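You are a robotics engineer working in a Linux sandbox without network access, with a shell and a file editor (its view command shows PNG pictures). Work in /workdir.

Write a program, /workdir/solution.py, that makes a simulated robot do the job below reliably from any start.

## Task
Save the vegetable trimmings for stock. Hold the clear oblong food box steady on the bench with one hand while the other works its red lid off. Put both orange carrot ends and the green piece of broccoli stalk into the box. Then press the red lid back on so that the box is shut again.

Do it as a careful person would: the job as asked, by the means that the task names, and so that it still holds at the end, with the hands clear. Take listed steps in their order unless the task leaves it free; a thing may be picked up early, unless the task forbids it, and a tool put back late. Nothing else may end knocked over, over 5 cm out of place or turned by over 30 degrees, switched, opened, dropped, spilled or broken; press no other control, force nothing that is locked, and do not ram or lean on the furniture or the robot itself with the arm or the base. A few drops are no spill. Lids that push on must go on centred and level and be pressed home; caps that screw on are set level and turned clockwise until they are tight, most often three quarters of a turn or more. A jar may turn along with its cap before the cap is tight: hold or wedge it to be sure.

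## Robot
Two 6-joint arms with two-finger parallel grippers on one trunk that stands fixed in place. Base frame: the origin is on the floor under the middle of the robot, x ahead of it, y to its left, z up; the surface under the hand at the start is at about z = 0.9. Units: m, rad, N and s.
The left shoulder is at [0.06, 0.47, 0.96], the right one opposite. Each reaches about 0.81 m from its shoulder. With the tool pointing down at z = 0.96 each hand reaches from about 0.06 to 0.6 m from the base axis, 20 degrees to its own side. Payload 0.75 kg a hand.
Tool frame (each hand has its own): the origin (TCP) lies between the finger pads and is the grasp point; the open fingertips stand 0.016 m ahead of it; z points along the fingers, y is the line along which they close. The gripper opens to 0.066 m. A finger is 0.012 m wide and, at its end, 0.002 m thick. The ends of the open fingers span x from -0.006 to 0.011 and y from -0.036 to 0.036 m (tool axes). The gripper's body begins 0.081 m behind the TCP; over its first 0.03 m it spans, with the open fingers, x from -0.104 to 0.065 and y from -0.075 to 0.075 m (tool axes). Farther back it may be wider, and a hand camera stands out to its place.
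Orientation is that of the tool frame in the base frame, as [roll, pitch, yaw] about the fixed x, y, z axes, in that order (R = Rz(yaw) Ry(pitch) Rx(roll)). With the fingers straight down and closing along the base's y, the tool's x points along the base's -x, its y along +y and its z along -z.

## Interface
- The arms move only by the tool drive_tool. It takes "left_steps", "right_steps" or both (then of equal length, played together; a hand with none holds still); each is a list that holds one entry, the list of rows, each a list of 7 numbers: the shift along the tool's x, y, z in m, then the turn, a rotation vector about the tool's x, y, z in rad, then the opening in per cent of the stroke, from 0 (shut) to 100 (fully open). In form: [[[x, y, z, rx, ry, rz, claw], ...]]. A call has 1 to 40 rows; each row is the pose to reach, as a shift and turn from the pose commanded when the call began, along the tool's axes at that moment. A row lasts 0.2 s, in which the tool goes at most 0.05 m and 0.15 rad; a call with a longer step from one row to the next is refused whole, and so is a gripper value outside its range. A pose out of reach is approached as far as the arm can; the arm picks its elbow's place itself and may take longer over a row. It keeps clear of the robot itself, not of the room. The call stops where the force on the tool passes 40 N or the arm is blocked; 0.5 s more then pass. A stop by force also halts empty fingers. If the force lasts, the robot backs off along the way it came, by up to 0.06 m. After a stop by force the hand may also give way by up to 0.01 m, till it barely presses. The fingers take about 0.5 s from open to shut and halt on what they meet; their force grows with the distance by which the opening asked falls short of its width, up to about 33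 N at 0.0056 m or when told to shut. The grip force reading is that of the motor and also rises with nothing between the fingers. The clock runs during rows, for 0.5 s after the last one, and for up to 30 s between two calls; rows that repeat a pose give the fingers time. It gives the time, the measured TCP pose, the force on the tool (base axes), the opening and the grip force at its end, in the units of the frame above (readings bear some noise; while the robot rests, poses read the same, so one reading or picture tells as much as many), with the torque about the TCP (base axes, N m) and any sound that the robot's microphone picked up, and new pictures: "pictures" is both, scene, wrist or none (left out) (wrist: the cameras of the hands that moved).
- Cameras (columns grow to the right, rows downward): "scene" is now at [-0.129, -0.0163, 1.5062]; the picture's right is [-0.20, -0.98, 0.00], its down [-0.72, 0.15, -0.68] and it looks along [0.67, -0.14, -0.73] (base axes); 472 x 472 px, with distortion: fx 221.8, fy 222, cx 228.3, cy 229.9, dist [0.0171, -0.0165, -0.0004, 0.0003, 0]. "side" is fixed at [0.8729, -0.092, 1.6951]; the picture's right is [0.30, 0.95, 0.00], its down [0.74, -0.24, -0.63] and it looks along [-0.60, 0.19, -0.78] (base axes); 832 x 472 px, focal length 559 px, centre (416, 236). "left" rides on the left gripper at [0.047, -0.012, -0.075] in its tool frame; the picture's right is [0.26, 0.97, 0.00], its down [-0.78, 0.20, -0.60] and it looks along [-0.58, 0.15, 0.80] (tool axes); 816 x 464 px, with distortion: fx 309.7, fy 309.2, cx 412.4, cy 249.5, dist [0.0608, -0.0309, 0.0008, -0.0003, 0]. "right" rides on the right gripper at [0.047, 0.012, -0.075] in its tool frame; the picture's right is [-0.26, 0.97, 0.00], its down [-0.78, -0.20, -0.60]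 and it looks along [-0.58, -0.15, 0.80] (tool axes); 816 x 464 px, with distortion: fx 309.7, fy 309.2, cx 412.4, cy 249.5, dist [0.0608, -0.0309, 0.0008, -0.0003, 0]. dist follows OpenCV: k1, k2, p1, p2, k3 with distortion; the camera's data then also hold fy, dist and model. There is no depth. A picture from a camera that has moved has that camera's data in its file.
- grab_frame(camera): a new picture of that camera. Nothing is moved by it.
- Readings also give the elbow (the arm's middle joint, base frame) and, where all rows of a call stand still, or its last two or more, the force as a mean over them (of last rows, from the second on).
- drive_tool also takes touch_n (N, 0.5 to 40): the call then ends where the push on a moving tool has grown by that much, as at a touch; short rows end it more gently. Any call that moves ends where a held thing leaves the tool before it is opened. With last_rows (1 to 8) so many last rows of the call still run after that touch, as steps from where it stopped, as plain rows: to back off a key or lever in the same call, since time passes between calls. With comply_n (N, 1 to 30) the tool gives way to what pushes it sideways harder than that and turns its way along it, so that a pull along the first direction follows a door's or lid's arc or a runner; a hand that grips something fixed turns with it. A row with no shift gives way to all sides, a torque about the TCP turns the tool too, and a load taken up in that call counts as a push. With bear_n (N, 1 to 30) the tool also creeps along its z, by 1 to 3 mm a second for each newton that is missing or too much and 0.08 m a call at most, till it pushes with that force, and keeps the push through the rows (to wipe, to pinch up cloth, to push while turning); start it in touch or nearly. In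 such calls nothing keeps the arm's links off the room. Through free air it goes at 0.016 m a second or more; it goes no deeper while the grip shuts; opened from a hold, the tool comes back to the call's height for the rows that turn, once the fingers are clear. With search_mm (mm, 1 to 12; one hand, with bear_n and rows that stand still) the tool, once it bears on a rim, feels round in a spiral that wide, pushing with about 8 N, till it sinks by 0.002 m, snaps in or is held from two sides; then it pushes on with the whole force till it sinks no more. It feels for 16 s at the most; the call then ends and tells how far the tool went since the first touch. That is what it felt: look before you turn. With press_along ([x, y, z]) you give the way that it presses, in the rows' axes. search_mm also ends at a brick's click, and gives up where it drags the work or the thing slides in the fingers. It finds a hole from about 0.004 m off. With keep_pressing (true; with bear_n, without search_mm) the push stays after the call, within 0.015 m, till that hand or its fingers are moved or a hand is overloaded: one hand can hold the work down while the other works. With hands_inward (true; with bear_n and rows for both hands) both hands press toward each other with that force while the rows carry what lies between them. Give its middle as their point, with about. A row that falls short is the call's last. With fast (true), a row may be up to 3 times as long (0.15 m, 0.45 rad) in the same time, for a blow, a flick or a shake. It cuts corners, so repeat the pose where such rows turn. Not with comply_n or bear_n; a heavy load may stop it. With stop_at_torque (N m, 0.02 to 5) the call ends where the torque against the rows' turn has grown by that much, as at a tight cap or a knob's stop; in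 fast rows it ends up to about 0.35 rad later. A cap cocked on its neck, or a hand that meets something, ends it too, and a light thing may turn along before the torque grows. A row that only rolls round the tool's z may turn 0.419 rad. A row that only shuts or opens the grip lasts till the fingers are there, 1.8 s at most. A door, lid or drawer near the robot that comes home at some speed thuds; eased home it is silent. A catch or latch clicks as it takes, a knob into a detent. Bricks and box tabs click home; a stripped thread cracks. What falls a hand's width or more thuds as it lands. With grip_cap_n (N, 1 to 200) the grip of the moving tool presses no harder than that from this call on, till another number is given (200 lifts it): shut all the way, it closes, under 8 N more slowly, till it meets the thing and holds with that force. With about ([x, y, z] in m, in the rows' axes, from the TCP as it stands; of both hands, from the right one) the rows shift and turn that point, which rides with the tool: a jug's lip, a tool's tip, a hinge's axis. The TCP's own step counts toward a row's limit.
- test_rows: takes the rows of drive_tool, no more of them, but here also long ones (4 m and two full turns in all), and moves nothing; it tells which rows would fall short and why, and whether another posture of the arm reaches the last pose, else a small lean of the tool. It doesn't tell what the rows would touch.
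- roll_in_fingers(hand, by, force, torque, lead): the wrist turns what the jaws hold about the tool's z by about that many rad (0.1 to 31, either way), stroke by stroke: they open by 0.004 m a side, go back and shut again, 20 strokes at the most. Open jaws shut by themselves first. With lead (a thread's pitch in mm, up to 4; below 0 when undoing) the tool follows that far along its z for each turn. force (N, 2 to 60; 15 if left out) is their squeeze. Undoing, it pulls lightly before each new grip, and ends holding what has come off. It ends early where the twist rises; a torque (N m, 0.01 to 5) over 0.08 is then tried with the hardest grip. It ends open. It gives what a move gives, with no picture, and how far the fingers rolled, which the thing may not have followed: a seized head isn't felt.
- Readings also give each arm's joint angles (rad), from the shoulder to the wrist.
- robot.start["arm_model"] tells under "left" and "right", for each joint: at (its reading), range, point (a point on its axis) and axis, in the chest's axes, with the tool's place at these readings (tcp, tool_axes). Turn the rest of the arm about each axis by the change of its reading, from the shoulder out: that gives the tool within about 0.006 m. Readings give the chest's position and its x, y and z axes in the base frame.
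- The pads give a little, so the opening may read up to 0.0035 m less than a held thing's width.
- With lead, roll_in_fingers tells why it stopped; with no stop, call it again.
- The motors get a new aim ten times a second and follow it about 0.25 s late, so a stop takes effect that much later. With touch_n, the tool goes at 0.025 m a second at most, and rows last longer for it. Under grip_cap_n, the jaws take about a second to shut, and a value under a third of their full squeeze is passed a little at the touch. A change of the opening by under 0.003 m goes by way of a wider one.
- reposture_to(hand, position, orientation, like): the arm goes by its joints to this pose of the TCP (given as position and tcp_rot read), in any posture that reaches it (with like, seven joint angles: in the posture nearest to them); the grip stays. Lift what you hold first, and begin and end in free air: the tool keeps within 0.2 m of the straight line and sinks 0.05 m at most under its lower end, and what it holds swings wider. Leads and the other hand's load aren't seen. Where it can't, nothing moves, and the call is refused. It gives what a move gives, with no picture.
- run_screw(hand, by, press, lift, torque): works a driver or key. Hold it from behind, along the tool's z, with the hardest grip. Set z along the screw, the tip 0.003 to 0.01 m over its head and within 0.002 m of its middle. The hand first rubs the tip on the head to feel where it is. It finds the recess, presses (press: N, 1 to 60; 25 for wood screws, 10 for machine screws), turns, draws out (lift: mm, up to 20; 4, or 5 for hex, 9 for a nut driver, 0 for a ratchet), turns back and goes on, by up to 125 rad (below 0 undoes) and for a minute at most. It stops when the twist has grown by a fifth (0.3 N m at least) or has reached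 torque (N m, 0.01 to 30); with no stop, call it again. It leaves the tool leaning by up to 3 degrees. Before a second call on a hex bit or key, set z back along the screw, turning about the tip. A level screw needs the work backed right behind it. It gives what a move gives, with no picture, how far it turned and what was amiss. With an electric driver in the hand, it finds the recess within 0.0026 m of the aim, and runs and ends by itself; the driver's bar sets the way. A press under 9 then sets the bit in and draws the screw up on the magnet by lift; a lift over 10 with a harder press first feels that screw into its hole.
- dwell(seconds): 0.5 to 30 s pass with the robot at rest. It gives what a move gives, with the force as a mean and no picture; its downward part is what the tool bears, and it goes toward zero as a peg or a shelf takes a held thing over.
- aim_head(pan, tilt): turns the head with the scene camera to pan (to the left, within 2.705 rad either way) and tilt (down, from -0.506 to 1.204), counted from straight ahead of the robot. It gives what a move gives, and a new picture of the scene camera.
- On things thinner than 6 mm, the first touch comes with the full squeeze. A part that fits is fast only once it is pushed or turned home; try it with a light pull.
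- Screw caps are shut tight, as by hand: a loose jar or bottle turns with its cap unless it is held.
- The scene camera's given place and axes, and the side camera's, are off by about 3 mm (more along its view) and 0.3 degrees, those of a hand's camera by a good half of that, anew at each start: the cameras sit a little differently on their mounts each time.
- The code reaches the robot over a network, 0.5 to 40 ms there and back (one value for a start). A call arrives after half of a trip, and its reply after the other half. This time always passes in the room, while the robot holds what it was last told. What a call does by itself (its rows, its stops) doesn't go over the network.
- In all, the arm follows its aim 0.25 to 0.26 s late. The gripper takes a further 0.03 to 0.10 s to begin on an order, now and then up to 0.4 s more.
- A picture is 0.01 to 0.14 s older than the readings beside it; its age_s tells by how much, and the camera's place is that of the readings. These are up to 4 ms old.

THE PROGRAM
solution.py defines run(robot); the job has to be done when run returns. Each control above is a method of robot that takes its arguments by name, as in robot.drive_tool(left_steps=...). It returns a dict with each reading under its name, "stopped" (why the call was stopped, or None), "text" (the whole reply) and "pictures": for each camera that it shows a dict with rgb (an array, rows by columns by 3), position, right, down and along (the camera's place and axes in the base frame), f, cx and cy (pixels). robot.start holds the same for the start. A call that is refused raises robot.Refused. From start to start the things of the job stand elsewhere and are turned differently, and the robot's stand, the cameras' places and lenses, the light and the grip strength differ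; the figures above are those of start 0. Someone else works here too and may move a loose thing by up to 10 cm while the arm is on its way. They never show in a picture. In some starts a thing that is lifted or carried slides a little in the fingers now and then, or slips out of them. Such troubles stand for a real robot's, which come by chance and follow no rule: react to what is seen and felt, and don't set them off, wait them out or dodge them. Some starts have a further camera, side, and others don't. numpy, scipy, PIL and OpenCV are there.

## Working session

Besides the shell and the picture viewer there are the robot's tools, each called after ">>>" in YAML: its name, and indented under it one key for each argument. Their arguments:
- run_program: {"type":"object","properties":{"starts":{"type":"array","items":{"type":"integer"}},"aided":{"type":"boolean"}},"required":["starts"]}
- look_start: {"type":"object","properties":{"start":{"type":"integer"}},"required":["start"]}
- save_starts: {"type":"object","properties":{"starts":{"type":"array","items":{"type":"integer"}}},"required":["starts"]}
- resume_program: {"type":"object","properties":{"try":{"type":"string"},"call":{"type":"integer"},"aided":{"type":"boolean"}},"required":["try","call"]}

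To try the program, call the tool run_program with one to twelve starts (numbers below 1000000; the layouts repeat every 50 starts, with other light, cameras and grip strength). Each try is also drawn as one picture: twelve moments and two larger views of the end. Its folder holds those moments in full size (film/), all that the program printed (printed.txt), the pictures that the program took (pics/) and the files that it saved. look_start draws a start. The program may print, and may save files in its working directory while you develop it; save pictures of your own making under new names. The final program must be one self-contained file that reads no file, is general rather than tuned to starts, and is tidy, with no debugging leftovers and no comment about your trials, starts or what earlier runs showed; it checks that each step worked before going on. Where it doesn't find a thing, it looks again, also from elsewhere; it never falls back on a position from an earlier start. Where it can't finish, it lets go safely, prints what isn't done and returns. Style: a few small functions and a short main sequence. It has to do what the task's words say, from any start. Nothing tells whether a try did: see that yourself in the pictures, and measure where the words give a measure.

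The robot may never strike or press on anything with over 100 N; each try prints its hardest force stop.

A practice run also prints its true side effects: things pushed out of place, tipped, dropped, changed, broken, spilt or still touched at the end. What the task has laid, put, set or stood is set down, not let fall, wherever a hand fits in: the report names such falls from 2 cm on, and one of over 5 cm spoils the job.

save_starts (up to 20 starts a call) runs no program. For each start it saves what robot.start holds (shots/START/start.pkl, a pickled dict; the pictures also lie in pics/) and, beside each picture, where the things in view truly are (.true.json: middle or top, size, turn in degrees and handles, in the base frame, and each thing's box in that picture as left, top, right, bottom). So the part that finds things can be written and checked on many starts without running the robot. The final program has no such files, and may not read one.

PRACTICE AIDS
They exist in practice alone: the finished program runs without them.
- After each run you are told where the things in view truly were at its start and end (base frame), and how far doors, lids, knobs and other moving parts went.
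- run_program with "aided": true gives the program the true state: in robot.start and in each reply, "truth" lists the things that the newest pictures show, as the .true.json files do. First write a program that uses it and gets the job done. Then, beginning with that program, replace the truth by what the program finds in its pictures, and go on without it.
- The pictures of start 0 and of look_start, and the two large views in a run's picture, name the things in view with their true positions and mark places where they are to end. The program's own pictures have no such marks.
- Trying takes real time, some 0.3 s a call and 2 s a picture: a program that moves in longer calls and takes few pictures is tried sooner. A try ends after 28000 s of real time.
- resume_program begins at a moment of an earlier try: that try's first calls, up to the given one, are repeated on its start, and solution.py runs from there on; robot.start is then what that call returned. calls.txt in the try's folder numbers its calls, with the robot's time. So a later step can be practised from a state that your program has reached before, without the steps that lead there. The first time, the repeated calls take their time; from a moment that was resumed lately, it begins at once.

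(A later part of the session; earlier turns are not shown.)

```bash
cd /workdir; cat src/d_arms.py src/e_looking.py
```

```text
# -------------------------------------------------------------------------------------- arms

JOINTS = [0, 1, 3, 4, 5, 6]                                      # the readings of the six joints that move
ERROR_SPREAD = np.r_[np.radians([1.5, 1.5, 1.5, 4, 3, 3]), 0.008, 0.008, 0.005]     # joints, then shoulder
ELBOW, WRIST = 2, 4


def dead_band(reach):
    """How far short friction stops each joint; the shoulder's friction grows with its load."""
    return np.array([3.2, max(41 * reach, 12), 8, 2.2, 4.3, 2.4]) * 1e-3


def orientation(axes):
    return Rotation.from_matrix(np.transpose(axes)).as_matrix()


class Chain:
    """An arm's kinematics, from the joints to the fingertips."""

    def __init__(self, start, name):
        model = {key: np.array(value) for key, value in start["arm_model"][name].items()}
        chest = Pose(start["chest position"], orientation(start["chest axes"]))
        self.zero, self.points = model["at"][JOINTS], chest @ model["point"][JOINTS]
        axes = model["axis"][JOINTS] @ chest.R.T
        self.axes = axes / np.linalg.norm(axes, axis=1, keepdims=True)
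        self.tips = chest @ Pose(model["tcp"], orientation(model["tool_axes"])) @ Pose(TIP)
        self.low, self.high = model["range"][JOINTS].T + [[0.08], [-0.08]]
        self.low[[ELBOW, WRIST]] = 0.9, 0.13      # a straight elbow reads false forces, a straight wrist jerks

    def forward(self, q):
        link, axes, points = Pose(), [], []
        for axis, point, angle in zip(self.axes, self.points, q - self.zero):
            axes.append(link.R @ axis)
            points.append(link @ point)
            link = link @ Pose().moved(by=axis * angle, about=point)
        tips = link @ self.tips
        return tips, np.vstack([np.cross(axes, tips.p - points).T, np.transpose(axes)])

    def solve(self, pose, q):
        """Joint angles near q that give the pose, or None."""
        for _ in range(40):
            tips, jacobian = self.forward(q)
            miss = tips.way_to(pose)
            if np.abs(miss).max() < 2e-5:
                return q
            step = np.linalg.solve(jacobian.T @ jacobian + 1e-6 * np.eye(6), jacobian.T @ miss)
            q = q + step * min(1, 0.4 / np.abs(step).max())
        return None

    def posture(self, pose):
        """Joint angles that give the pose with the elbow up and the wrist bent down, or None."""
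        shoulder, elbow, wrist = self.points[[1, ELBOW, WRIST]]
        stretch = np.linalg.norm(pose @ (self.tips.inverse() @ wrist) - shoulder)
        if stretch > np.linalg.norm(elbow - shoulder) + np.linalg.norm(wrist - elbow) - 0.002:
            return None
        heading = np.arctan2(*(pose.p - shoulder)[1::-1])
        q = self.solve(pose, np.array([heading, 0, 1.5, 0, 1.2, 0]))
        if q is not None and q[WRIST] < 0:
            q = self.solve(pose, q * [1, 1, 1, 1, -1, 1] + [0, 0, 0, np.pi, 0, np.pi])
        return None if q is None else (q + np.pi) % (2 * np.pi) - np.pi


class Hand:
    """One arm. Its poses are true ones: errors holds what its readings have been found to be off by."""

    def __init__(self, rig, name):
        self.rig, self.name, self.chain = rig, name, Chain(rig.robot.start, name)
        self.shoulder = Pose(self.chain.points[0])
        self.errors, self.refuge = np.zeros(9), None      # refuge: where its load can be let go
        self.mount, self.mount_share = None, 0
        self.opening, self.sag, self.command = STROKE, np.zeros(6), self.read_pose()
        self.read_joints()

    def reading(self, key):
        return self.rig.reply[f"{self.name}_{key}"]

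    def read_pose(self):
        return Pose(self.reading("position"), Rotation.from_euler("xyz", self.reading("tcp_rot")).as_matrix()) @ Pose(TIP)

    def read_joints(self):
        rounded = np.array(self.reading("joint angles"))[JOINTS]
        exact = self.chain.solve(self.read_pose(), rounded)
        self.q = rounded if exact is None else exact

    def pose_at(self, q, errors=None):
        errors = self.errors if errors is None else errors
        return self.chain.forward(q + errors[:6])[0].moved(errors[6:])

    @property
    def pose(self):
        return self.pose_at(self.q)

    @property
    def width(self):
        return self.reading("grip_width")

    def posture(self, pose):
        """The readings of the joints at a pose, or None."""
        q = self.chain.posture(pose.moved(-self.errors[6:]))
        return None if q is None else q - self.errors[:6]

    def ease(self, *poses):
        """The least room that a joint has left at these poses; below zero if one is out of reach."""
        postures = [self.posture(pose) for pose in poses]
        return min(-1 if q is None else np.minimum(q - self.chain.low, self.chain.high - q).min() for q in postures)

    def leaning(self, pose):
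        """The pose with the hand leant toward the shoulder, or away, as far as it takes to reach it."""
        axis = np.cross(pose.p - self.shoulder.p, UP)
        for angle in np.radians(sorted(range(-21, 50, 3), key=abs)):
            leant = pose.moved(by=axis / np.linalg.norm(axis) * angle)
            if self.ease(leant) > 0:
                return leant
        raise Trouble(f"the {self.name} hand cannot reach its place")

    def drive(self, poses, **options):
        """Commands these poses one after the other, in as many rows as they take."""
        steps = []
        for before, after in zip([self.command] + poses, poses):
            way = before.way_to(after)
            count = 1 + int(max(np.linalg.norm(way[:3]) / 0.042, np.linalg.norm(way[3:]) / 0.13))
            steps += [before.moved(*np.split(way * (i + 1) / count, 2)) for i in range(count)]
        for first in range(0, len(steps), 40):
            part, tcp = steps[first:first + 40], self.command @ Pose(-TIP)
            rows = [[*Pose().way_to(tcp.inverse() @ step @ Pose(-TIP)).tolist(), 100 * self.opening / STROKE] for step in part]
            stopped = self.rig.call("drive_tool", **{f"{self.name}_steps": [rows]}, **options)["stopped"]
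            self.command = self.read_pose() if stopped else part[-1]
            self.read_joints()
            check(not stopped, f"a move was {stopped}")

    def path_to(self, goal, step):
        """Joint angles along the straight line to goal; a wide turn goes the way of the joints."""
        start, end = self.pose, self.posture(goal)
        check(self.ease(goal) > -0.06, f"the {self.name} hand cannot reach its place")
        way, swing = start.way_to(goal), end - self.q
        count = 1 + int(max(np.linalg.norm(way[:3]) / step, np.abs(swing).max() / 0.11))
        path = []
        for share in np.arange(1, count + 1) / count:
            q, pose = self.q + swing * share + self.errors[:6], start.moved(*np.split(way * share, 2))
            if np.abs(swing).max() > 1:
                pose = Pose(pose.p, self.chain.forward(q)[0].R)
            exact = self.chain.solve(pose.moved(-self.errors[6:]), q)
            path.append((q if exact is None else exact) - self.errors[:6])
        return path

    def go(self, goal, step=0.03, touching=False):
        """Goes to goal, aiming past it by each joint's sag and dead band."""
        start, path, band = self.q, self.path_to(goal, step), dead_band(self.shoulder.distance(goal))
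        aimed, signs, commands = self.chain.solve(self.command, start), np.zeros(6), []
        lead = self.sag if aimed is None else aimed - start
        for before, q in zip([start] + path, path):
            turning = np.abs(q - before) > 0.0015 / len(path)
            signs = np.where(turning, np.sign(q - before), signs)
            lead = np.where(turning, self.sag + signs * band, lead)
            commands.append(self.chain.forward(q + lead)[0])
        self.drive(commands)
        if not touching:
            lag = path[-1] + lead - self.q
            self.sag = np.where(np.abs(self.q - start) > 0.004, lag - signs * band,
                                np.clip(self.sag, lag - band, lag + band))

    def shove(self, up):
        """Pulls up or presses down harder. The elbow gives way to that, so the command also moves out or in."""
        outward = (self.command.p - self.shoulder.p) * [1, 1, 0] / self.shoulder.distance(self.command)
        self.drive([self.command.moved(up * (UP + 0.4 * outward))])

    def jaws(self, opening, force=200, rows=3):
        self.opening = float(min(opening, STROKE))
        self.drive([self.command] * rows, grip_cap_n=force)

    def look(self):
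        """A new view from the hand. The open fingertips in it tell how the camera truly sits."""
        view, pose = self.rig.view(self.name), self.pose
        if self.mount is None:
            self.mount = self.read_pose().inverse() @ view.pose
        view.pose = pose @ self.mount
        if self.mount_share < 0.97 and self.width > STROKE - 0.001:
            fit = fit_edges(view, finger_edges, leaves_dark, pose, [0.002] * 3 + [0.004] * 3, (20, 12, 6, 3), view.pose.p)
            if fit.share > max(self.mount_share, 0.6):
                self.mount, self.mount_share = fit.pose.inverse() @ view.pose, fit.share
                view.pose = pose @ self.mount
        for side in (1, -1):
            view.hide(pose @ np.vstack(finger_corners(side, self.width, (0, 0.03, 0.06))))
        return view

    def learn_errors(self, sightings, lid):
        """Fits the errors to sightings (joint angles, pose from the camera) of the lid; gives the worst miss."""
        def misses(errors):
            ways = [lid.way_to(self.pose_at(q, errors) @ self.mount @ seen) for q, seen in sightings]
            return np.r_[np.ravel(ways / np.repeat([0.0012, 0.02], 3)), errors / ERROR_SPREAD]

        result = least_squares(misses, self.errors, x_scale=ERROR_SPREAD, loss="soft_l1", f_scale=2)
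        self.errors = result.x
        return np.abs(result.fun[:-9]).max()

    def rise(self):
        if self.pose.p[2] < CARRY - 0.005:
            self.go(self.leaning(self.pose.at_height(CARRY)), step=0.015)

    def travel(self, goal):
        """Goes up, across and down, so that the fingers and their load pass over everything."""
        self.rise()
        if goal.p[2] < CARRY:
            self.go(self.leaning(goal.at_height(CARRY)))
        self.go(self.leaning(goal))

    def release(self):
        """Opens a little and draws the fingers back."""
        self.jaws(self.width + 0.009)
        self.refuge = None
        if self.pose.p[2] < CARRY - 0.005:
            self.go(self.leaning(self.pose.backed(0.05)), step=0.008, touching=True)

    def rest(self):
        """Goes where it hides nothing from the head's camera."""
        home = Pose(self.shoulder.p * [0, 1, 0] + [0.28, 0, BENCH + 0.24], aim(0, 90))
        self.rise()
        self.opening = STROKE
        if np.abs(self.pose.way_to(home)).max() > 0.1:
            self.go(home, step=0.04)


class Rig:
    """The robot, and what is known of the job."""

    def __init__(self, robot):
        self.robot, self.reply = robot, robot.start
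        self.left, self.right = Hand(self, "left"), Hand(self, "right")
        self.lid, self.box, self.shut = None, None, True
        self.home = None     # where the box stood at first
        self.stowed = 0      # trimmings in the box, where one may hide another

    def call(self, tool, **arguments):
        reply = getattr(self.robot, tool)(**arguments)
        self.reply = {**self.reply, **reply}
        for sound in re.findall(r"\b(pop|snap)\b", reply["text"]):
            self.shut = sound == "snap"
        return reply

    def view(self, camera):
        return View(self.call("grab_frame", camera=camera)["pictures"][camera])

    def overview(self):
        self.right.rest()
        self.left.rest()
        return self.view("scene")


# ----------------------------------------------------------------------------------- looking

HEAD_TURNS = ((-0.2, 0.9), (0.3, 0.9), (-0.7, 0.9), (-0.2, 0.6))
LID_LOOKOUTS = {     # in the lid's frame
    "right": [Pose([0, -0.03, 0.12], aim(90, 85)), Pose([0, -0.05, 0.07], aim(90, 65)), Pose([0.1, 0, 0.06], aim(180, 60)),
              Pose([-0.03, 0, 0.1], aim(180, 90, 180)), Pose([-0.06, 0, 0.06], aim(180, 65, 180))],
    "left": [Pose([-0.16, 0, 0.09], aim(0, 58)), Pose([-0.14, -0.04, 0.07], aim(25, 52)),
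             Pose([-0.14, 0.03, 0.06], aim(-20, 48))]}
BOX_LOOKOUT = Pose([0, -0.018, 0.115], aim(90, 88))
SEARCH_SHIFTS = ((0, 0, 0), (-0.05, -0.03, 0.05), (0.06, 0.05, 0.03), (-0.03, 0.13, 0.05), (0.06, -0.08, 0.03))


def spot_lid(rig, height=LID_SHUT, height_spread=0.001, tilt_spread=0.001):
    """Finds the lid roughly with the head's camera."""
    last, within = (Pose(), 0.7) if rig.lid is None else (rig.lid, 0.3)
    for turned in (None, *HEAD_TURNS):
        if turned:
            rig.call("aim_head", pan=turned[0], tilt=turned[1])
        lid = nearest(find_things(rig.overview(), LID, BENCH + height, height_spread, tilt_spread), last, within)
        if lid:
            rig.lid = lid.pose
            return lid.pose
    raise Trouble("the lid is not to be seen")


def see_lid(hand, guess, tilt_spread=0.01):
    lid = fit_lid(hand.look(), guess, hand.pose.p, tilt_spread)
    check(lid, "the lid is not where it should be")
    hand.rig.lid = lid
    return lid


def find_lid(rig):
    """The exact pose of the lid, wherever it lies or leans."""
    guess = spot_lid(rig, (LID_SHUT + LID_LYING) / 2, 0.02, 0.3)
    for shift in SEARCH_SHIFTS:
        rig.right.travel((on_bench(*guess.p[:2], -90) @ Pose([0, 0, 0.15], aim(90, 88))).moved(shift))
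        lid = fit_lid(rig.right.look(), guess, guess.p, 0.3)
        if lid:
            rig.lid = lid
            return lid
    raise Trouble("the lid is not to be seen from close by")


def find_box(rig):
    """Each hand looks at the lid from several sides, and learns from it where it truly is."""
    lid = spot_lid(rig)
    rig.box = on_bench(*lid.p[:2], lid.yaw_deg)
    rig.home = rig.home or rig.box
    for hand in (rig.right, rig.left):
        sightings, miss = [], 0
        for lookout in LID_LOOKOUTS[hand.name]:
            hand.travel(lid @ lookout)
            view = hand.look()
            seen = fit_lid(view, lid, hand.pose.p, 0.06)
            if seen:
                sightings.append((hand.q, view.pose.inverse() @ seen))
                miss = hand.learn_errors(sightings, lid)
        check(len(sightings) >= len(LID_LOOKOUTS[hand.name]) - 1 and miss < 3, "the views of the lid do not agree")
        hand.rest()
    check(spot_lid(rig).distance(lid) < 0.005, "the box has been moved")


def see_box(rig):
    """Finds the box from above, open or shut, and gives the view."""
    hand = rig.right
    hand.rise()
    if not hand.refuge:
        hand.opening = STROKE
    for shift in SEARCH_SHIFTS:
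        for _ in range(3):
            hand.travel((rig.box @ BOX_LOOKOUT).moved(shift))
            view = hand.look()
            box = fit_lid(view, rig.box.moved(LID_SHUT * UP), None, 0.01) if rig.shut else fit_box(view, rig.box)
            if not box:
                break
            last, rig.box, shift = rig.box, on_bench(*box.p[:2], box.yaw_deg), (0, 0, 0)
            if box.distance(last) < 0.012:
                return view
    raise Trouble("the box is not to be seen")


def slide_box(rig, place):
    """Takes the box by its front rim and slides it along the bench; gives a new view of it."""
    hand = rig.right
    pinch = Pose([0.03, -0.043, RIM + (0.002 if rig.shut else -0.009)], aim(180, 65, 180))
    hand.rise()
    hand.opening = 0.03
    hand.travel((rig.box @ pinch).backed(0.03))
    hand.go(hand.leaning(rig.box @ pinch), step=0.005, touching=True)
    hand.jaws(0, force=10, rows=7)
    check(0.002 < hand.width < 0.015, "the fingers have missed the box's rim")
    hand.go(place @ rig.box.inverse() @ hand.pose, step=0.005, touching=True)
    rig.box = place
    hand.release()
    view = see_box(rig)
    check(rig.box.distance(place) < 0.012, "the box has not followed")
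    return view


def see_box_at_home(rig):
    """Finds the box, and slides it back if it has strayed."""
    rig.left.rest()
    view = see_box(rig)
    return slide_box(rig, rig.home) if rig.box.distance(rig.home) > 0.036 else view


def trimmings_in(view, box):
    found = find_things(view, CARROT, BENCH) + find_things(view, STALK, BENCH)
    return sorted((thing for thing in found if thing.pose.distance(box) < 0.42), key=lambda thing: thing.pose.distance(box))


def add_missing(known, found):
    """Adds to known those of found that are new, up to the number that there is of each kind."""
    for thing in found:
        alike = [other for other in known if other.kind is thing.kind]
        if len(alike) < TRIMMINGS[thing.kind.name] and not nearest(alike, thing.pose, 0.025):
            known.append(thing)


Stock = namedtuple("Stock", "inside outside room_at")


def take_stock(rig):
    """Where all the trimmings are, and where the bench is free."""
    from_above = trimmings_in(see_box_at_home(rig), rig.box)
    overview = rig.overview()

    def in_box(thing):
        return not rig.shut and outside_by(rig.box.inverse() @ thing.pose.p, BOX.half_sides, BOX.radius) < -0.015

    known = []
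    add_missing(known, filter(in_box, from_above))
    add_missing(known, trimmings_in(overview, rig.box) + from_above)
    for shift in SEARCH_SHIFTS[1:]:
        if len(known) < sum(TRIMMINGS.values()):
            rig.right.travel((rig.box @ BOX_LOOKOUT).moved(shift))
            add_missing(known, trimmings_in(rig.right.look(), rig.box))
    inside, outside = list(filter(in_box, known)), [thing for thing in known if not in_box(thing)]
    check(len(outside) + max(len(inside), rig.stowed) >= sum(TRIMMINGS.values()), "a trimming is not to be seen")
    rig.stowed = sum(TRIMMINGS.values()) - len(outside)
    return Stock(inside, outside, bench_room(overview, rig.box))
```

```bash
cd /workdir; cat src/f_*.py
```

```text
# ------------------------------------------------------------------------------ the trimmings

PLAY = 0.018     # the jaws open this much wider than what they take


def free_spots(stock, footprint, wish, swings_deg=(0,)):
    """The poses at which a footprint lies on bare bench, the nearest to wish first."""
    shifts = sorted(plan_grid(np.zeros(3), 0.3, 0.015).reshape(-1, 3), key=np.linalg.norm)
    for shift, swing in product(shifts, np.radians(swings_deg)):
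        spot = wish.moved(shift, swing * UP)
        points = spot @ footprint
        if stock.room_at(points).min() > 0.025 and gap(stock.outside, points) > 0.035:
            yield spot


def width_in(thing, grasp):
    return np.ptp((grasp.inverse() @ thing.kind.points)[:, 1])


def room_for(grasp, thing, obstacles):
    points = hand_points(width_in(thing, grasp) + PLAY)
    return gap(obstacles, np.vstack([(thing.pose @ grasp).backed(distance) @ points for distance in (0, 0.03)]))


def grasps_of(hand, thing, obstacles, most_tilt_deg):
    """The grasps, in the thing's frame, that the hand reaches and has room for; the most upright first."""
    ways = [range(0, 360, 15)] if thing.kind is CARROT else [(0, 180), (90, 270), (20, 160, 200, 340)]
    for headings, tilt in product(ways, range(0, most_tilt_deg + 1, 6)):
        rated = []
        for heading, roll in product(headings, (0, 180) if tilt <= 36 else (0,)):     # rolled, a camera hangs low
            grasp = Pose(0.0095 * UP, aim(heading, 90 - tilt, roll)).backed(-0.0055)
            place = thing.pose @ grasp
            room = hand.ease(place, place.backed(0.03)) > 0.05 and room_for(grasp, thing, obstacles)
            if room > 0.004:
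                rated.append((100 * min(room, 0.02) - 0.4 * abs(hand.posture(place)[-1]), grasp))
        yield from best_first(rated)


def see_trimming(hand, thing):
    found = find_things(hand.look(), thing.kind, thing.pose.p[2], 0.002, slack=0.12)
    seen = nearest(found, thing.pose, 0.022)
    check(seen, f"the {thing.kind.name} is not where it was")
    swing = 0 if thing.kind is CARROT else (seen.pose.yaw_deg - thing.pose.yaw_deg + 90) % 180 - 90
    return Thing(thing.kind, Pose(seen.pose.p, turn_deg(z=thing.pose.yaw_deg + swing)))


def pick(hand, thing, grasp):
    hand.rise()
    hand.opening = width_in(thing, grasp) + PLAY
    hand.travel((thing.pose @ grasp).backed(0.08))
    for distance in (0.03, 0):
        thing = see_trimming(hand, thing)
        hand.go((thing.pose @ grasp).backed(distance), step=0.008)
    hand.jaws(0, force=12, rows=7)
    check(0.012 < hand.width < width_in(thing, grasp) + 0.005, f"the fingers have missed the {thing.kind.name}")
    hand.refuge = hand.pose.moved(0.001 * UP)
    hand.rise()
    check(hand.width > 0.012, f"the {thing.kind.name} has slipped out")


def set_down(hand, place):
    hand.travel(place.moved(0.02 * UP))
    hand.go(place, step=0.005, touching=True)
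    hand.release()


def plan_drop(rig, load, inside):
    """Where in the box the right hand can let go of its load (points in its frame), clear of the rest."""
    points, rated = np.vstack([load, hand_points(rig.right.width + 0.01)]), []
    for x, lean, pitch in product(np.linspace(-0.036, 0.036, 7), range(-24, 25, 12), (0, 12)):
        place = rig.box @ Pose([x, 0, 0], turn_deg(y=lean) @ aim(90, 90 - pitch))
        place = place.moved((BENCH + 0.007 - (place @ points)[:, 2].min()) * UP)
        room = gap(inside, place @ load) if inside else abs(x)
        while gap(inside, place @ points) < -0.002:
            place = place.moved(0.002 * UP)
        if wall_room(rig.box, place @ points) > 0.005:
            rated.append((room - place.p[2] - 0.0002 * (abs(lean) + pitch), place))
    return first((place for place in best_first(rated) if rig.right.ease(place, place.moved(RIM * UP)) > 0),
                 "the right hand cannot reach into the box")


def obstacles_round(rig, stock, thing):
    return [Thing(BOX, rig.box), Thing(LID, rig.lid)] + [other for other in stock.outside if other is not thing]


def plan_moves(rig, stock, things, keep_clear):
    """Ways to lay one of the things where the right hand can take it, and away from the points keep_clear."""
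    for (hand, tilt), thing in product(((rig.right, 30), (rig.left, 48), (rig.right, 48)), things):
        obstacles = obstacles_round(rig, stock, thing)
        grasps = list(grasps_of(hand, thing, obstacles, tilt))
        for spot in free_spots(stock, thing.kind.points, thing.pose, (0, 30, -30, 60, -60, 90, -90)) if grasps else ():
            laid = Thing(thing.kind, spot)
            if gap([laid], keep_clear) > 0.025 and any(grasps_of(rig.right, laid, obstacles, 30)):
                for grasp in grasps:
                    if hand.ease(spot @ grasp) > 0.05 and room_for(grasp, laid, obstacles) > 0.012:
                        yield hand, thing, grasp, spot


def draw_box_from(rig, things):
    """Makes room round trimmings that lie too close to the box, without taking it far from its place."""
    points = np.vstack([thing.pose @ thing.kind.points for thing in things])
    places = [rig.home @ Pose(turn_deg(z=heading) @ [0.028, 0, 0]) for heading in range(0, 360, 30)]
    place = max(places, key=lambda place: gap([Thing(BOX, place)], points))
    check(place.distance(rig.box) > 0.012, "a trimming lies where no hand can get at it")
    slide_box(rig, place)


def move_aside(rig, stock, things, keep_clear=np.zeros((1, 3))):
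    plan = next(plan_moves(rig, stock, things, keep_clear), None)
    if not plan:
        return draw_box_from(rig, things)
    hand, thing, grasp, spot = plan
    if hand is rig.left:
        rig.right.rest()
    pick(hand, thing, grasp)
    set_down(hand, (spot @ grasp).moved(0.002 * UP))


def put_in_box(rig, stock, thing, grasp):
    pick(rig.right, thing, grasp)
    see_box(rig)
    check(rig.right.width > 0.012, f"the {thing.kind.name} has slipped out")
    place = plan_drop(rig, grasp.inverse() @ thing.kind.points, stock.inside)
    rig.right.travel(place.moved((RIM + 0.01) * UP))
    rig.right.go(place, step=0.008, touching=True)
    rig.right.jaws(rig.right.width + 0.007)
    rig.right.refuge = None
    rig.stowed += 1
    rig.right.go(place.moved(RIM * UP), step=0.01, touching=True)


def fill_box(rig):
    for _ in range(9):
        stock = take_stock(rig)
        if not stock.outside:
            return
        things = sorted(stock.outside, key=lambda thing: thing.kind is STALK)
        plan = next(((thing, grasp) for thing in things
                     for grasp in grasps_of(rig.right, thing, obstacles_round(rig, stock, thing), 36)), None)
        if plan:
            put_in_box(rig, stock, *plan)
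        else:
            move_aside(rig, stock, things)
    raise Trouble("the trimmings do not stay in the box")
```

```bash
cd /workdir; cat src/g_*.py src/h_*.py; cat dev/trace.py; cat build.sh
```

```text
# ------------------------------------------------------------------------------------ the lid

FRONT, BACK = 1, -1
HOOK = np.array([-0.083, -0.047, -0.017])     # the corner of the lid's skirt that goes over the rim first
HOOK_PATH = (   # its place over the rim's corner in mm; how far the lid's right end and back edge are raised
    (-7, -7, 27, 7, 0), (-7, -7, 14, 7, 0), (-7, -7, 2, 7, 0),     # the left tab comes down beside the box,
    (6, -7, 2, 7, 0), (8, -7, 2, 0, 0),                            # meets it and lets the right tab down;
    (7, -7, -6, 0, 18), (7, 10, -6, 0, 18), (7, 11, -6, 0, 4))     # then the front skirt does the same
# A loose lid stands on its tabs and tips under the inner finger, so the outer one is held lower.
LOOSE_PINCH = Pose([-0.039, -0.0445, -0.006], turn_deg(x=15) @ aim(180, 65, 180))


def hold_on(side):
    """In the lid's frame: the fingers grip one long wall and the far corner, low and clear of the lid's tab."""
    return Pose([-0.0528, -0.0066 * side, 0.0068 - LID_SHUT], aim(22 * side, 35))


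def pinch_on(side):
    """In the lid's frame: the fingers pinch its rim right over the wall that the other hand holds."""
    return Pose([-0.038, -0.0435 * side, -0.002], aim(180, 65, 180)).backed(-0.003)


def way_of_hold(lid, side):
    return np.vstack([(lid @ hold_on(side)).backed(distance) @ hand_points(STROKE) for distance in (0, 0.01, 0.02, 0.03)])


def in_the_way(stock, lid, side):
    return [thing for thing in stock.outside if gap([thing], way_of_hold(lid, side)) < 0.009]


def clear_the_way(rig):
    """Chooses the side from which the left hand holds the box, and lays aside the trimmings that lie there."""
    for _ in range(5):
        stock = take_stock(rig)
        rig.lid = lid = rig.box.moved(LID_SHUT * UP)
        ease = {side: rig.left.ease(lid @ hold_on(side), (lid @ hold_on(side)).backed(0.05)) for side in (FRONT, BACK)}
        side = max(ease, key=lambda side: 30 * min(ease[side], 0.06) - len(in_the_way(stock, lid, side)) - 9 * (ease[side] < 0))
        check(ease[side] > -0.06, "the left hand cannot reach the box")
        if not in_the_way(stock, lid, side):
            return stock, side
        move_aside(rig, stock, in_the_way(stock, lid, side), way_of_hold(lid, side))
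    raise Trouble("the way to the box is not free")


def approach(hand, place, distances, tilt_spread=0.01):
    """Comes to a place in the lid's frame along the fingers, and looks at the lid at each of these distances."""
    lid = hand.rig.lid
    hand.travel((lid @ place).backed(distances[0]))
    for distance in (*distances[1:], 0):
        last, lid = lid, see_lid(hand, lid, tilt_spread)
        check(lid.distance(last) < 0.015, "the lid has been moved")
        hand.go(hand.leaning((lid @ place).backed(distance)), step=0.008 if distance else 0.004, touching=not distance)


def hold_box(hand, side):
    approach(hand, hold_on(side), (0.12, 0.053, 0.033, 0.018))
    for force in (3, 14):
        hand.jaws(0.0515, force, rows=8)
        check(hand.width > 0.06, "the left hand has no hold on the box")


def pinch_lid(hand, pinch, tilt_spread=0.01):
    hand.rise()
    hand.opening = 0.03
    approach(hand, pinch, (0.08, 0.04, 0.018), tilt_spread)
    hand.jaws(0, force=5, rows=8)
    hand.jaws(0)
    check(0.007 < hand.width < 0.015, "the fingers have missed the lid's rim")
    hand.refuge = hand.pose


def grip_on_lid(hand, expected):
    """The hand's pose in the frame of the lid that it holds, as its camera sees it."""
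    check(hand.width > 0.006, "the lid has slipped out")
    return see_lid(hand, hand.pose @ expected.inverse(), 0.08).inverse() @ hand.pose


def parking_place(rig, stock, pinch):
    return first((spot for spot in free_spots(stock, LID.points, rig.box @ Pose([0.21, 0, LID_LYING]))
                  if spot.distance(rig.box) > 0.19 and rig.right.ease(spot @ pinch, spot @ LOOSE_PINCH) > 0.1),
                 "there is no free place for the lid")


def park_lid(hand, spot, pinch):
    """Lifts the pinched lid off the box and lays it on the bench."""
    for lift in (0.006, 0.014, 0.02):
        check(not hand.rig.shut, "the lid has not come off")
        hand.go(hand.pose.moved(lift * UP), step=0.004, touching=True)
    grip = grip_on_lid(hand, pinch)
    hand.refuge = spot @ grip
    hand.travel(hand.refuge.moved(0.02 * UP))
    hand.go((spot @ grip_on_lid(hand, grip)).moved(-0.001 * UP), step=0.004, touching=True)
    hand.rig.lid = spot
    hand.release()


def open_box(rig):
    if not rig.shut:
        return take_loose_lid_off(rig)
    stock, side = clear_the_way(rig)
    spot = parking_place(rig, stock, pinch_on(side))
    rig.right.rest()
    hold_box(rig.left, side)
    pinch_lid(rig.right, pinch_on(side))
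    for _ in range(10):
        if rig.shut and rig.left.width > 0.056:
            rig.right.shove(0.003)
    park_lid(rig.right, spot, pinch_on(side))
    rig.left.release()


def take_loose_lid_off(rig):
    if find_lid(rig).p[2] > BENCH + LID_LYING + 0.012:
        spot = parking_place(rig, Stock([], [], bench_room(rig.overview(), rig.box)), LOOSE_PINCH)
        pinch_lid(rig.right, LOOSE_PINCH, 0.05)
        park_lid(rig.right, spot, LOOSE_PINCH)


def hooked(box, x, y, z, end_deg, edge_deg):
    R = turn_deg(x=edge_deg, y=-end_deg)
    return box @ Pose(HOOK + (LID_SHUT + 0.01) * UP + np.array([x, y, z]) / 1000 - R @ HOOK, R)


def is_home(lid):
    rise = (lid @ oblong(*LID.half_sides, LID.radius)[0])[:, 2] - BENCH - LID_SHUT
    return rise.max() < 0.007 and rise.mean() > -0.003


def lay_lid_on(rig):
    """The skirt fits too closely to drop on. It is hooked over the rim at one end and one side, then levelled."""
    hand = rig.right
    see_box_at_home(rig)
    contents = trimmings_in(rig.overview(), rig.box)
    pinch_lid(hand, LOOSE_PINCH, 0.03)
    hand.rise()
    grip = grip_on_lid(hand, pinch_on(FRONT))
    hand.travel(hooked(rig.box, *HOOK_PATH[0]) @ grip)
    seen = trimmings_in(rig.view("scene"), rig.box)      # the lid hides the box from the hand's camera
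    check(not (contents and seen) or any(nearest(contents, thing.pose, 0.012) for thing in seen), "the box has been moved")
    grip = grip_on_lid(hand, grip)
    for index, stage in enumerate(HOOK_PATH[1:]):
        hand.go(hooked(rig.box, *stage) @ grip, step=0.003, touching=index > 0)
    rig.lid = hand.pose @ grip.inverse()
    hand.release()


def press_lid(rig):
    hand, middle = rig.right, Pose(-0.0035 * UP, aim(90, 90))
    hand.rise()
    hand.opening = 0
    hand.travel((rig.lid @ middle).backed(0.07))
    check(is_home(see_lid(hand, rig.lid, 0.05)), "the lid has not gone over the rim")
    approach(hand, middle, (0.06, 0.025))
    for count in range(9):
        if count < 3 or not rig.shut:
            hand.shove(-0.003)
    hand.go(hand.leaning(hand.pose.moved(0.03 * UP)), step=0.005, touching=True)
    hand.opening = STROKE
    hand.travel(rig.lid @ LID_LOOKOUTS["right"][1])
    check(is_home(see_lid(hand, rig.lid, 0.03)) and rig.shut, "the lid has not snapped home")


def shut_box(rig):
    if not rig.shut:
        take_loose_lid_off(rig)
        lay_lid_on(rig)
    press_lid(rig)


# ------------------------------------------------------------------------------------ the job

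def let_go(rig):
    """Sets down what a hand carries and takes both hands away."""
    for hand in (rig.right, rig.left):
        if hand.refuge and hand.width > 0.006:
            if hand.refuge.distance(hand.pose) > 0.03:
                hand.travel(hand.refuge.moved(0.02 * UP))
            hand.go(hand.refuge, step=0.005, touching=True)
        hand.release()
        hand.rest()


def persist(rig, step, tries):
    """Runs a step till it works, letting go after each trouble."""
    for _ in range(tries):
        try:
            step(rig)
            return True
        except (Trouble, rig.robot.Refused) as trouble:
            print(f"{step.__name__}: {trouble}")
            if step is not let_go:
                persist(rig, let_go, 3)
    return False


def run(robot):
    rig = Rig(robot)
    steps = [(find_box, "find the box"), (open_box, "take the lid off"),
             (fill_box, "put the trimmings in"), (shut_box, "press the lid on")]
    for index, (step, _) in enumerate(steps):
        if not persist(rig, step, 8):
            print("Not done:", ", ".join(words for _, words in steps[index:]))
            return
    persist(rig, let_go, 3)
    print("The trimmings are in the box and the box is shut.")


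# ---- dev tracing
import pickle as _pk, functools as _ft, time as _tm, traceback as _tb
np.set_printoptions(precision=4, suppress=True, linewidth=200)
_S = dict(calls=0, depth=0, views=[], pics=0)
def log(*a):
    with open('log.txt', 'a') as f: print('  ' * _S['depth'] + ' '.join(str(x) for x in a), file=f)
def _p(P): return '-' if P is None else '%s y%.1f t%.1f' % ((P.p * 1000).round(1), P.yaw_deg, np.degrees(np.arccos(min(1, abs(P.R[2, 2])))))
def _fmt(x):
    if isinstance(x, Pose): return _p(x)
    if isinstance(x, Thing): return x.kind.name[:3] + ' ' + _p(x.pose)
    if isinstance(x, Stock): return 'in[%s] out[%s]' % (_fmt(x.inside), _fmt(x.outside))
    if isinstance(x, (list, tuple)): return ', '.join(_fmt(y) for y in x)
    if isinstance(x, Hand): return x.name
    if isinstance(x, (int, float, str, np.floating)): return str(round(x, 4) if isinstance(x, float) else x)
    return ''
def _wrap(name, show=True):
    f = globals()[name]
    @_ft.wraps(f)
    def g(*a, **k):
        if show: log('>', name, _fmt(a))
        _S['depth'] += show; t = _tm.process_time()
        try: r = f(*a, **k)
        except Trouble as e:
            log('!! TROUBLE', e) if not hasattr(e, 'seen') else 0; e.seen = 1; raise
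        except Exception:
            log(_tb.format_exc()); raise
        finally: _S['depth'] -= show
        if r is not None or not show: log('=', name, _fmt(r), '(%.1fs)' % (_tm.process_time() - t) if _tm.process_time() - t > 2 else '')
        return r
    globals()[name] = g
for _n in 'find_box open_box fill_box shut_box let_go clear_the_way hold_box pinch_lid park_lid lay_lid_on slide_lid_home press_lid take_stock move_aside slide_box put_in_box pick set_down take_loose_lid_off'.split():
    if _n in globals(): _wrap(_n)
for _n in 'trimmings_in spot_lid fit_lid fit_box see_trimming plan_drop parking_place grip_on_lid is_home'.split():
    if _n in globals(): _wrap(_n, False)
_call = Rig.call
def call(self, tool, **k):
    if tool == 'drive_tool' and _S.get('scene'): k['pictures'] = 'scene'
    r = _call(self, tool, **k); _S['calls'] += 1
    extra = [l for l in r['text'].split('\n') if 'heard' in l or 'short' in l or 'reach' in l]
    if r.get('stopped') or extra: log('   [%d] **' % _S['calls'], r.get('stopped') or '', extra)
    T = r.get('truth')
    if T and r.get('pictures'):
        T = [t for t in T if t['name'] in ('lid', 'food box', 'carrot end', 'broccoli stalk')]
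        s = ' | '.join('%s %s y%d t%d' % (t['name'][:3], (np.array(t['centre']) * 1000).round().astype(int), t['yaw'], t['tilt']) for t in T)
        if s != _S.get('truth'): log('   [%d] TRUE' % _S['calls'], s)
        _S['truth'] = s
    return r
Rig.call = call
_go = Hand.go
def go(self, goal, step=0.03, touching=False):
    q0 = self.q; _go(self, goal, step, touching); w = goal.way_to(self.pose)
    _S.setdefault('moves', []).append(dict(call=_S['calls'], hand=self.name, q0=q0, q=self.q, cmd=self.chain.solve(self.command, self.q), goal=self.posture(goal), step=step, touching=touching, width=self.width, tips=self.pose.p, sag=self.sag))
    _pk.dump(_S['moves'], open('moves.pkl', 'wb'))
    if step < 0.012 or np.abs(w[:3]).max() > 0.008: log('[%d] go' % _S['calls'], self.name, (goal.p * 1000).round(), 'off', (w[:3] * 1000).round(1), np.degrees(w[3:]).round(1), 'q', self.q[2:].round(2), 'w', self.width)
Hand.go = go
_jaws = Hand.jaws
def jaws(self, *a, **k):
    _jaws(self, *a, **k); log('[%d] jaws' % _S['calls'], self.name, _fmt(a), k, '->', self.width, self.reading('grip_force'))
Hand.jaws = jaws
_shove = Hand.shove
def shove(self, s):
    _shove(self, s); log('[%d] shove' % _S['calls'], _p(self.pose), self.reading('ft_force'), self.rig.left.width)
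Hand.shove = shove
_learn = Hand.learn_errors
def learn(self, *a):
    m = _learn(self, *a); log('errors', self.name, np.degrees(self.errors[:6]).round(1), (self.errors[6:] * 1000).round(1), 'miss %.1f' % m, 'mount %.2f' % self.mount_share); return m
Hand.learn_errors = learn
_look = Hand.look
def look(self):
    v = _look(self); _S['views'].append(dict(call=_S['calls'], hand=self.name, cam=(v.pose.p, v.pose.R), pose=(self.pose.p, self.pose.R), width=self.width, truth=self.rig.reply.get('truth'),
        box=None if self.rig.box is None else (self.rig.box.p, self.rig.box.R), lid=None if self.rig.lid is None else (self.rig.lid.p, self.rig.lid.R), shut=self.rig.shut))
    _pk.dump(_S['views'], open('views.pkl', 'wb')); log('[%d] look' % _S['calls'], self.name); return v
Hand.look = look

_persist = persist
def persist(rig, step, tries):
    if step is not let_go:
        H = lambda h: dict(errors=h.errors, mount=None if h.mount is None else (h.mount.p, h.mount.R), share=h.mount_share, sag=h.sag, opening=h.opening, command=(h.command.p, h.command.R))
        P = lambda p: None if p is None else (p.p, p.R)
        _pk.dump(dict(left=H(rig.left), right=H(rig.right), box=P(rig.box), lid=P(rig.lid), shut=rig.shut, stowed=rig.stowed, home=P(rig.home), start={k: rig.robot.start[k] for k in ('arm_model', 'chest position', 'chest axes')}), open('state_%s_%d.pkl' % (step.__name__, _S['calls']), 'wb'))
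    return _persist(rig, step, tries)
def restore(robot, path):
    d = _pk.load(open(path, 'rb')); robot.start.update(d['start']); rig = Rig(robot)
    for h in (rig.left, rig.right):
        e = d[h.name]; h.errors, h.mount_share, h.sag, h.opening = e['errors'], e['share'], e['sag'], e['opening']
        h.mount = e['mount'] and Pose(*e['mount']); h.command = h.chain.forward(h.q + h.sag)[0]
    rig.box, rig.lid, rig.shut, rig.stowed = Pose(*d['box']), Pose(*d['lid']), d['shut'], d['stowed']
    rig.home = Pose(*d.get('home', d['box']))
    return rig
#!/bin/bash
cd /workdir; cat src/*.py "$@" > solution.py; python3 -m pyflakes solution.py 2>/dev/null | head; python3 -c "import ast;ast.parse(open('solution.py').read())"
```

```bash
cd /workdir; sed -n 1,140p runs/049_start212/log.txt | cut -c1-220
```

```text
> find_box 
     [2] TRUE foo [ 460 -143  930] y-90 t0 | car [ 575 -183  908] y50 t0 | bro [414   6 909] y170 t0 | car [497  97 908] y-72 t0 | lid [ 460 -143  959] y-90 t0
  = spot_lid [ 461.9 -149.1  968.2] y-88.2 t0.0 
  [4] look right
  = fit_lid [ 471.  -136.7  967.9] y-89.5 t1.9 
  errors right [-0.8 -0.5  0.3  1.6  1.3 -1.5] [-1.3 -7.7 -0.4] miss 0.7 mount 1.00
  [6] look right
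  = fit_lid [ 459.6 -148.3  971.5] y-88.3 t2.1 
  errors right [-1.3 -0.5  0.   2.8  1.8 -1.9] [ 2.4 -8.1 -1.8] miss 0.8 mount 1.00
  [8] look right
  = fit_lid [ 456.8 -150.1  964.9] y-88.6 t1.5 
  errors right [-0.9  0.  -0.7  3.4  2.1 -1. ] [  7.  -14.5  -0.2] miss 1.3 mount 1.00
  [10] look right
  = fit_lid [ 461.2 -150.5  967.5] y-89.1 t0.9 
  errors right [-0.7 -0.2 -0.3  3.5  1.8 -1.1] [  8.  -15.1  -0.3] miss 1.6 mount 1.00
  [12] look right
  = fit_lid [ 461.5 -148.9  965.7] y-88.7 t0.9 
  errors right [-0.7 -0.4 -0.1  3.5  1.8 -1.1] [  9.5 -15.1  -0.1] miss 1.6 mount 1.00
  [14] go left [ 457.   11. 1058.] off [  1.1   0.5 -15.4] [1.5 0.8 0. ] q [ 0.95  0.44  1.17 -0.92] w 0.0661
  [15] look left
  = fit_lid [ 475.3 -154.6  976.6] y-83.8 t3.3 
  errors left [ 0.5 -0.2 -0.1 -1.6  1.9 -3.2] [1.  0.2 0.5] miss 0.5 mount 0.92
  [17] look left
  = fit_lid [ 460.3 -146.5  971.9] y-87.7 t1.0 
  errors left [-0.1  0.3 -0.6 -0.8  2.5 -4.5] [ 1.  -3.2  0.8] miss 1.1 mount 0.99
  [19] look left
  = fit_lid [ 458.7 -147.5  968. ] y-88.7 t1.0 
  errors left [-0.3 -0.1  0.3 -0.4  1.9 -5.2] [ 0.6 -5.4  1.1] miss 1.9 mount 0.99
  = spot_lid [ 461.5 -148.6  968.2] y-87.9 t0.0 
> open_box 
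  > clear_the_way 
    > take_stock 
      [23] look right
      = fit_lid [ 461.4 -149.6  968.6] y-88.6 t0.4 
      > slide_box , [ 416.9 -169.1  900. ] y-82.4 t0.0
        [26] go right [ 419. -181.  963.] off [0.9 0.2 5.6] [ 0.3 -0.6 -0.1] q [1.63 0.36 1.08 1.95] w 0.0297
        [27] jaws right 0 {'force': 10, 'rows': 7} -> 0.0112 12.4
        [28] go right [ 379. -202.  969.] off [0.5 0.6 0.5] [-0.   0.  -0.1] q [1.79 0.4  1.08 1.81] w 0.0112
        [29] jaws right 0.0202 {} -> 0.0203 0.1
        [30] go right [ 381. -224. 1014.] off [-0.9  0.4 -1.7] [-0.2 -0.1  0.1] q [1.73 0.38 1.22 1.83] w 0.0199
           [32] TRUE foo [ 417 -158  930] y-84 t0 | car [ 575 -183  908] y50 t0 | bro [414   6 909] y170 t0 | car [497  97 908] y-72 t0 | lid [ 417 -158  959] y-84 t0
        [32] look right
        = fit_lid [ 418.5 -164.2  969. ] y-83.0 t0.2 
      = slide_box  
      = trimmings_in car [ 582.5 -185.2  900.1] y0.0 t0.0, bro [414.2   8.7 894. ] y-6.5 t0.0 
      = trimmings_in car [ 579.  -188.5  900.1] y-0.0 t0.0, bro [417.5   1.3 900. ] y-11.5 t0.0, car [501.   92.8 900. ] y-0.0 t0.0 
    = take_stock in[] out[car [ 579.  -188.5  900.1] y-0.0 t0.0, bro [417.5   1.3 900. ] y-11.5 t0.0, car [501.   92.8 900. ] y-0.0 t0.0] 
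  = clear_the_way in[] out[car [ 579.  -188.5  900.1] y-0.0 t0.0, bro [417.5   1.3 900. ] y-11.5 t0.0, car [501.   92.8 900. ] y-0.0 t0.0], 1 
  = parking_place [ 294.3 -507.6  927. ] y-83.0 t0.0 
  > hold_box left, 1
    [35] go left [ 358.  -27. 1005.] off [ -0.1   0.3 -13.6] [ 1.8  0.2 -0.1] q [ 1.74  0.15  0.21 -0.09] w 0.0661
    [37] look left
    = fit_lid [ 420.2 -159.4  969.8] y-82.5 t0.5 
    [38] go left [385. -70. 938.] off [ 0.7 -0.2 -1.1] [ 0.4  0.1 -0.2] q [ 1.55  0.2   0.19 -0.12] w 0.0661
    [39] look left
    = fit_lid [ 418.6 -159.2  970.3] y-82.5 t0.6 
    [40] go left [392. -85. 927.] off [-0.5 -0.3 -1.1] [-0.1  0.2 -0. ] q [ 1.49  0.19  0.17 -0.1 ] w 0.0661
    [41] look left
    = fit_lid [ 417.8 -159.4  969.9] y-82.8 t0.6 
    [42] go left [397. -96. 918.] off [-0.5  0.6 -0.9] [-0.2 -0.   0.2] q [ 1.44  0.19  0.18 -0.1 ] w 0.0661
    [43] look left
    = fit_lid [ 418.  -159.5  970. ] y-82.7 t0.6 
    [44] go left [ 405. -109.  908.] off [-1.  -1.4 -0.8] [ 0.1 -0.1 -0.3] q [ 1.35  0.17  0.2  -0.09] w 0.0661
    [45] jaws left 0.0515, 3 {'rows': 8} -> 0.064 3.8
    [46] jaws left 0.0515, 14 {'rows': 8} -> 0.0637 11.8
  > pinch_lid right, [-39.3 -43.5  -4.7] y-180.0 t25.0
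       [48] TRUE foo [ 419 -165  930] y-86 t0 | car [ 575 -183  908] y50 t0 | bro [414   6 909] y170 t0 | car [497  97 908] y-72 t0 | lid [ 419 -165  959] y-86 t0
    [48] look right
    = fit_lid [ 421.3 -169.1  969.4] y-84.4 t0.6 
    [49] go right [ 376. -151. 1001.] off [-0.4  0.9  1. ] [-0.2  0.2  0.2] q [1.59 0.33 1.17 2.04] w 0.0297
    [50] look right
    = fit_lid [ 421.4 -170.7  969.9] y-84.1 t0.3 
    [51] go right [ 375. -144.  981.] off [ 0.7 -0.1 -0.5] [ 0.2  0.2 -0.2] q [1.64 0.35 1.09 2.02] w 0.0297
    [52] look right
    = fit_lid  
    !! TROUBLE the lid is not where it should be
> let_go 
  [53] jaws right 0.0387 {} -> 0.0388 0.1
  [54] go right [ 377. -164. 1024.] off [-0.7  0.2 -1.6] [-0.2  0.  -0. ] q [1.58 0.33 1.22 2.03] w 0.0388
  [56] jaws left 0.0723 {} -> 0.0661 0.0
  [57] go left [385. -77. 938.] off [-0.2 -1.5  7.2] [-0.4 -0.4 -0.1] q [ 1.52  0.19  0.2  -0.11] w 0.0661
> open_box 
  > clear_the_way 
    > take_stock 
      [61] look right
      = fit_lid [ 421.9 -168.9  967.7] y-84.1 t0.3 
      = trimmings_in car [ 582.  -182.3  900.1] y0.0 t0.0, bro [415.4  11.5 892.1] y-6.7 t0.0 
      = trimmings_in car [ 580.  -188.6  900.1] y-0.0 t0.0, bro [417.5   1.4 900. ] y-8.8 t0.0, car [501.   92.8 900. ] y-0.0 t0.0 
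    = take_stock in[] out[car [ 580.  -188.6  900.1] y-0.0 t0.0, bro [417.5   1.4 900. ] y-8.8 t0.0, car [501.   92.8 900. ] y-0.0 t0.0] 
  = clear_the_way in[] out[car [ 580.  -188.6  900.1] y-0.0 t0.0, bro [417.5   1.4 900. ] y-8.8 t0.0, car [501.   92.8 900. ] y-0.0 t0.0], 1 
  = parking_place [ 293.4 -497.8  927. ] y-84.1 t0.0 
  > hold_box left, 1
    [64] go left [ 364.  -30. 1005.] off [  1.9   1.2 -13.2] [2.  0.5 0.3] q [ 1.7   0.25  0.24 -0.2 ] w 0.0661
    [66] look left
    = fit_lid [ 423.2 -166.3  968.3] y-83.5 t0.6 
    [67] go left [390. -77. 937.] off [ 1.1 -0.4 -0.9] [-0.4  0.1 -0. ] q [ 1.52  0.32  0.19 -0.25] w 0.0661
    [68] look left
    = fit_lid [ 419.9 -166.9  970.3] y-83.8 t0.5 
    [69] go left [395. -92. 927.] off [ 1.2  0.8 -0.5] [0.  0.1 0.2] q [ 1.45  0.25  0.21 -0.18] w 0.0661
    [70] look left
    = fit_lid [ 420.5 -167.5  969.2] y-83.6 t0.5 
    [71] go left [ 401. -103.  918.] off [-0.5  0.2 -0.1] [ 0.1  0.  -0.1] q [ 1.38  0.23  0.21 -0.16] w 0.0661
    [72] look left
    = fit_lid [ 419.9 -167.4  969.4] y-83.9 t0.5 
    [73] go left [ 408. -116.  908.] off [ 0.4 -0.1 -1.1] [ 0.3 -0.2  0.2] q [ 1.35  0.3   0.14 -0.23] w 0.0661
    [74] jaws left 0.0515, 3 {'rows': 8} -> 0.0655 4.0
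    [75] jaws left 0.0515, 14 {'rows': 8} -> 0.0648 11.3
  > pinch_lid right, [-39.3 -43.5  -4.7] y-180.0 t25.0
       [77] TRUE foo [ 419 -171  930] y-87 t0 | car [ 575 -183  908] y50 t0 | bro [414   6 909] y170 t0 | car [497  97 908] y-72 t0 | lid [ 419 -171  960] y-87 t0
    [77] look right
    = fit_lid [ 421.5 -175.4  969.6] y-86.1 t0.4 
    [78] go right [ 377. -156. 1001.] off [1.5 1.1 0.9] [0.2 0.3 0. ] q [1.61 0.33 1.15 2.05] w 0.0297
    [79] look right
    = fit_lid [ 421.4 -176.9  969.6] y-85.9 t0.2 
    [80] go right [ 376. -148.  981.] off [-0.2  0.3  0.1] [-0.1 -0.  -0.1] q [1.66 0.34 1.08 2.04] w 0.0297
    [81] look right
    = fit_lid  
    !! TROUBLE the lid is not where it should be
> let_go 
  [82] jaws right 0.0387 {} -> 0.0388 0.2
  [83] go right [ 376. -169. 1025.] off [-0.  -1.1 -1.8] [ 0.1  0.  -0.1] q [1.6  0.33 1.21 2.05] w 0.0388
  [85] jaws left 0.0738 {} -> 0.0661 0.0
  [86] go left [387. -83. 935.] off [-0.1 -0.4  5.8] [-0.3 -0.2  0.1] q [ 1.5   0.26  0.2  -0.19] w 0.0661
  [87] go left [ 387.  -83. 1005.] off [0.8 0.4 8. ] [-0.3 -0.4  0.1] q [ 1.38  0.14  0.38 -0.07] w 0.0661
> open_box 
  > clear_the_way 
    > take_stock 
         [90] TRUE foo [ 419 -173  930] y-87 t0 | car [ 575 -183  908] y50 t0 | bro [414   6 909] y170 t0 | car [497  97 908] y-72 t0 | lid [ 419 -173  959] y-87 t0
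      [90] look right
      = fit_lid [ 420.9 -179.   968.7] y-85.6 t0.1 
      = trimmings_in car [ 582.7 -185.6  900.1] y0.0 t0.0, bro [414.2   8.  894.4] y-6.7 t0.0 
      = trimmings_in car [ 580.2 -188.6  900.1] y0.0 t0.0, bro [417.5   1.1 900. ] y-8.5 t0.0, car [501.   92.8 900. ] y-0.0 t0.0 
    = take_stock in[] out[car [ 580.2 -188.6  900.1] y0.0 t0.0, bro [417.5   1.1 900. ] y-8.5 t0.0, car [501.   92.8 900. ] y-0.0 t0.0] 
  = clear_the_way in[] out[car [ 580.2 -188.6  900.1] y0.0 t0.0, bro [417.5   1.1 900. ] y-8.5 t0.0, car [501.   92.8 900. ] y-0.0 t0.0], 1 
  = parking_place [ 287.  -493.4  927. ] y-85.6 t0.0 
  > hold_box left, 1
    [93] go left [ 367.  -39. 1005.] off [  2.1   0.8 -15.3] [2.  0.8 0.2] q [ 1.66  0.34  0.26 -0.3 ] w 0.0661
    [95] look left
    = fit_lid [ 422.9 -173.8  968.1] y-85.0 t0.5 
    [96] go left [392. -83. 937.] off [ 1.4 -0.2 -0.5] [ 0.  -0.1 -0.1] q [ 1.52  0.55  0.14 -0.5 ] w 0.0661
```

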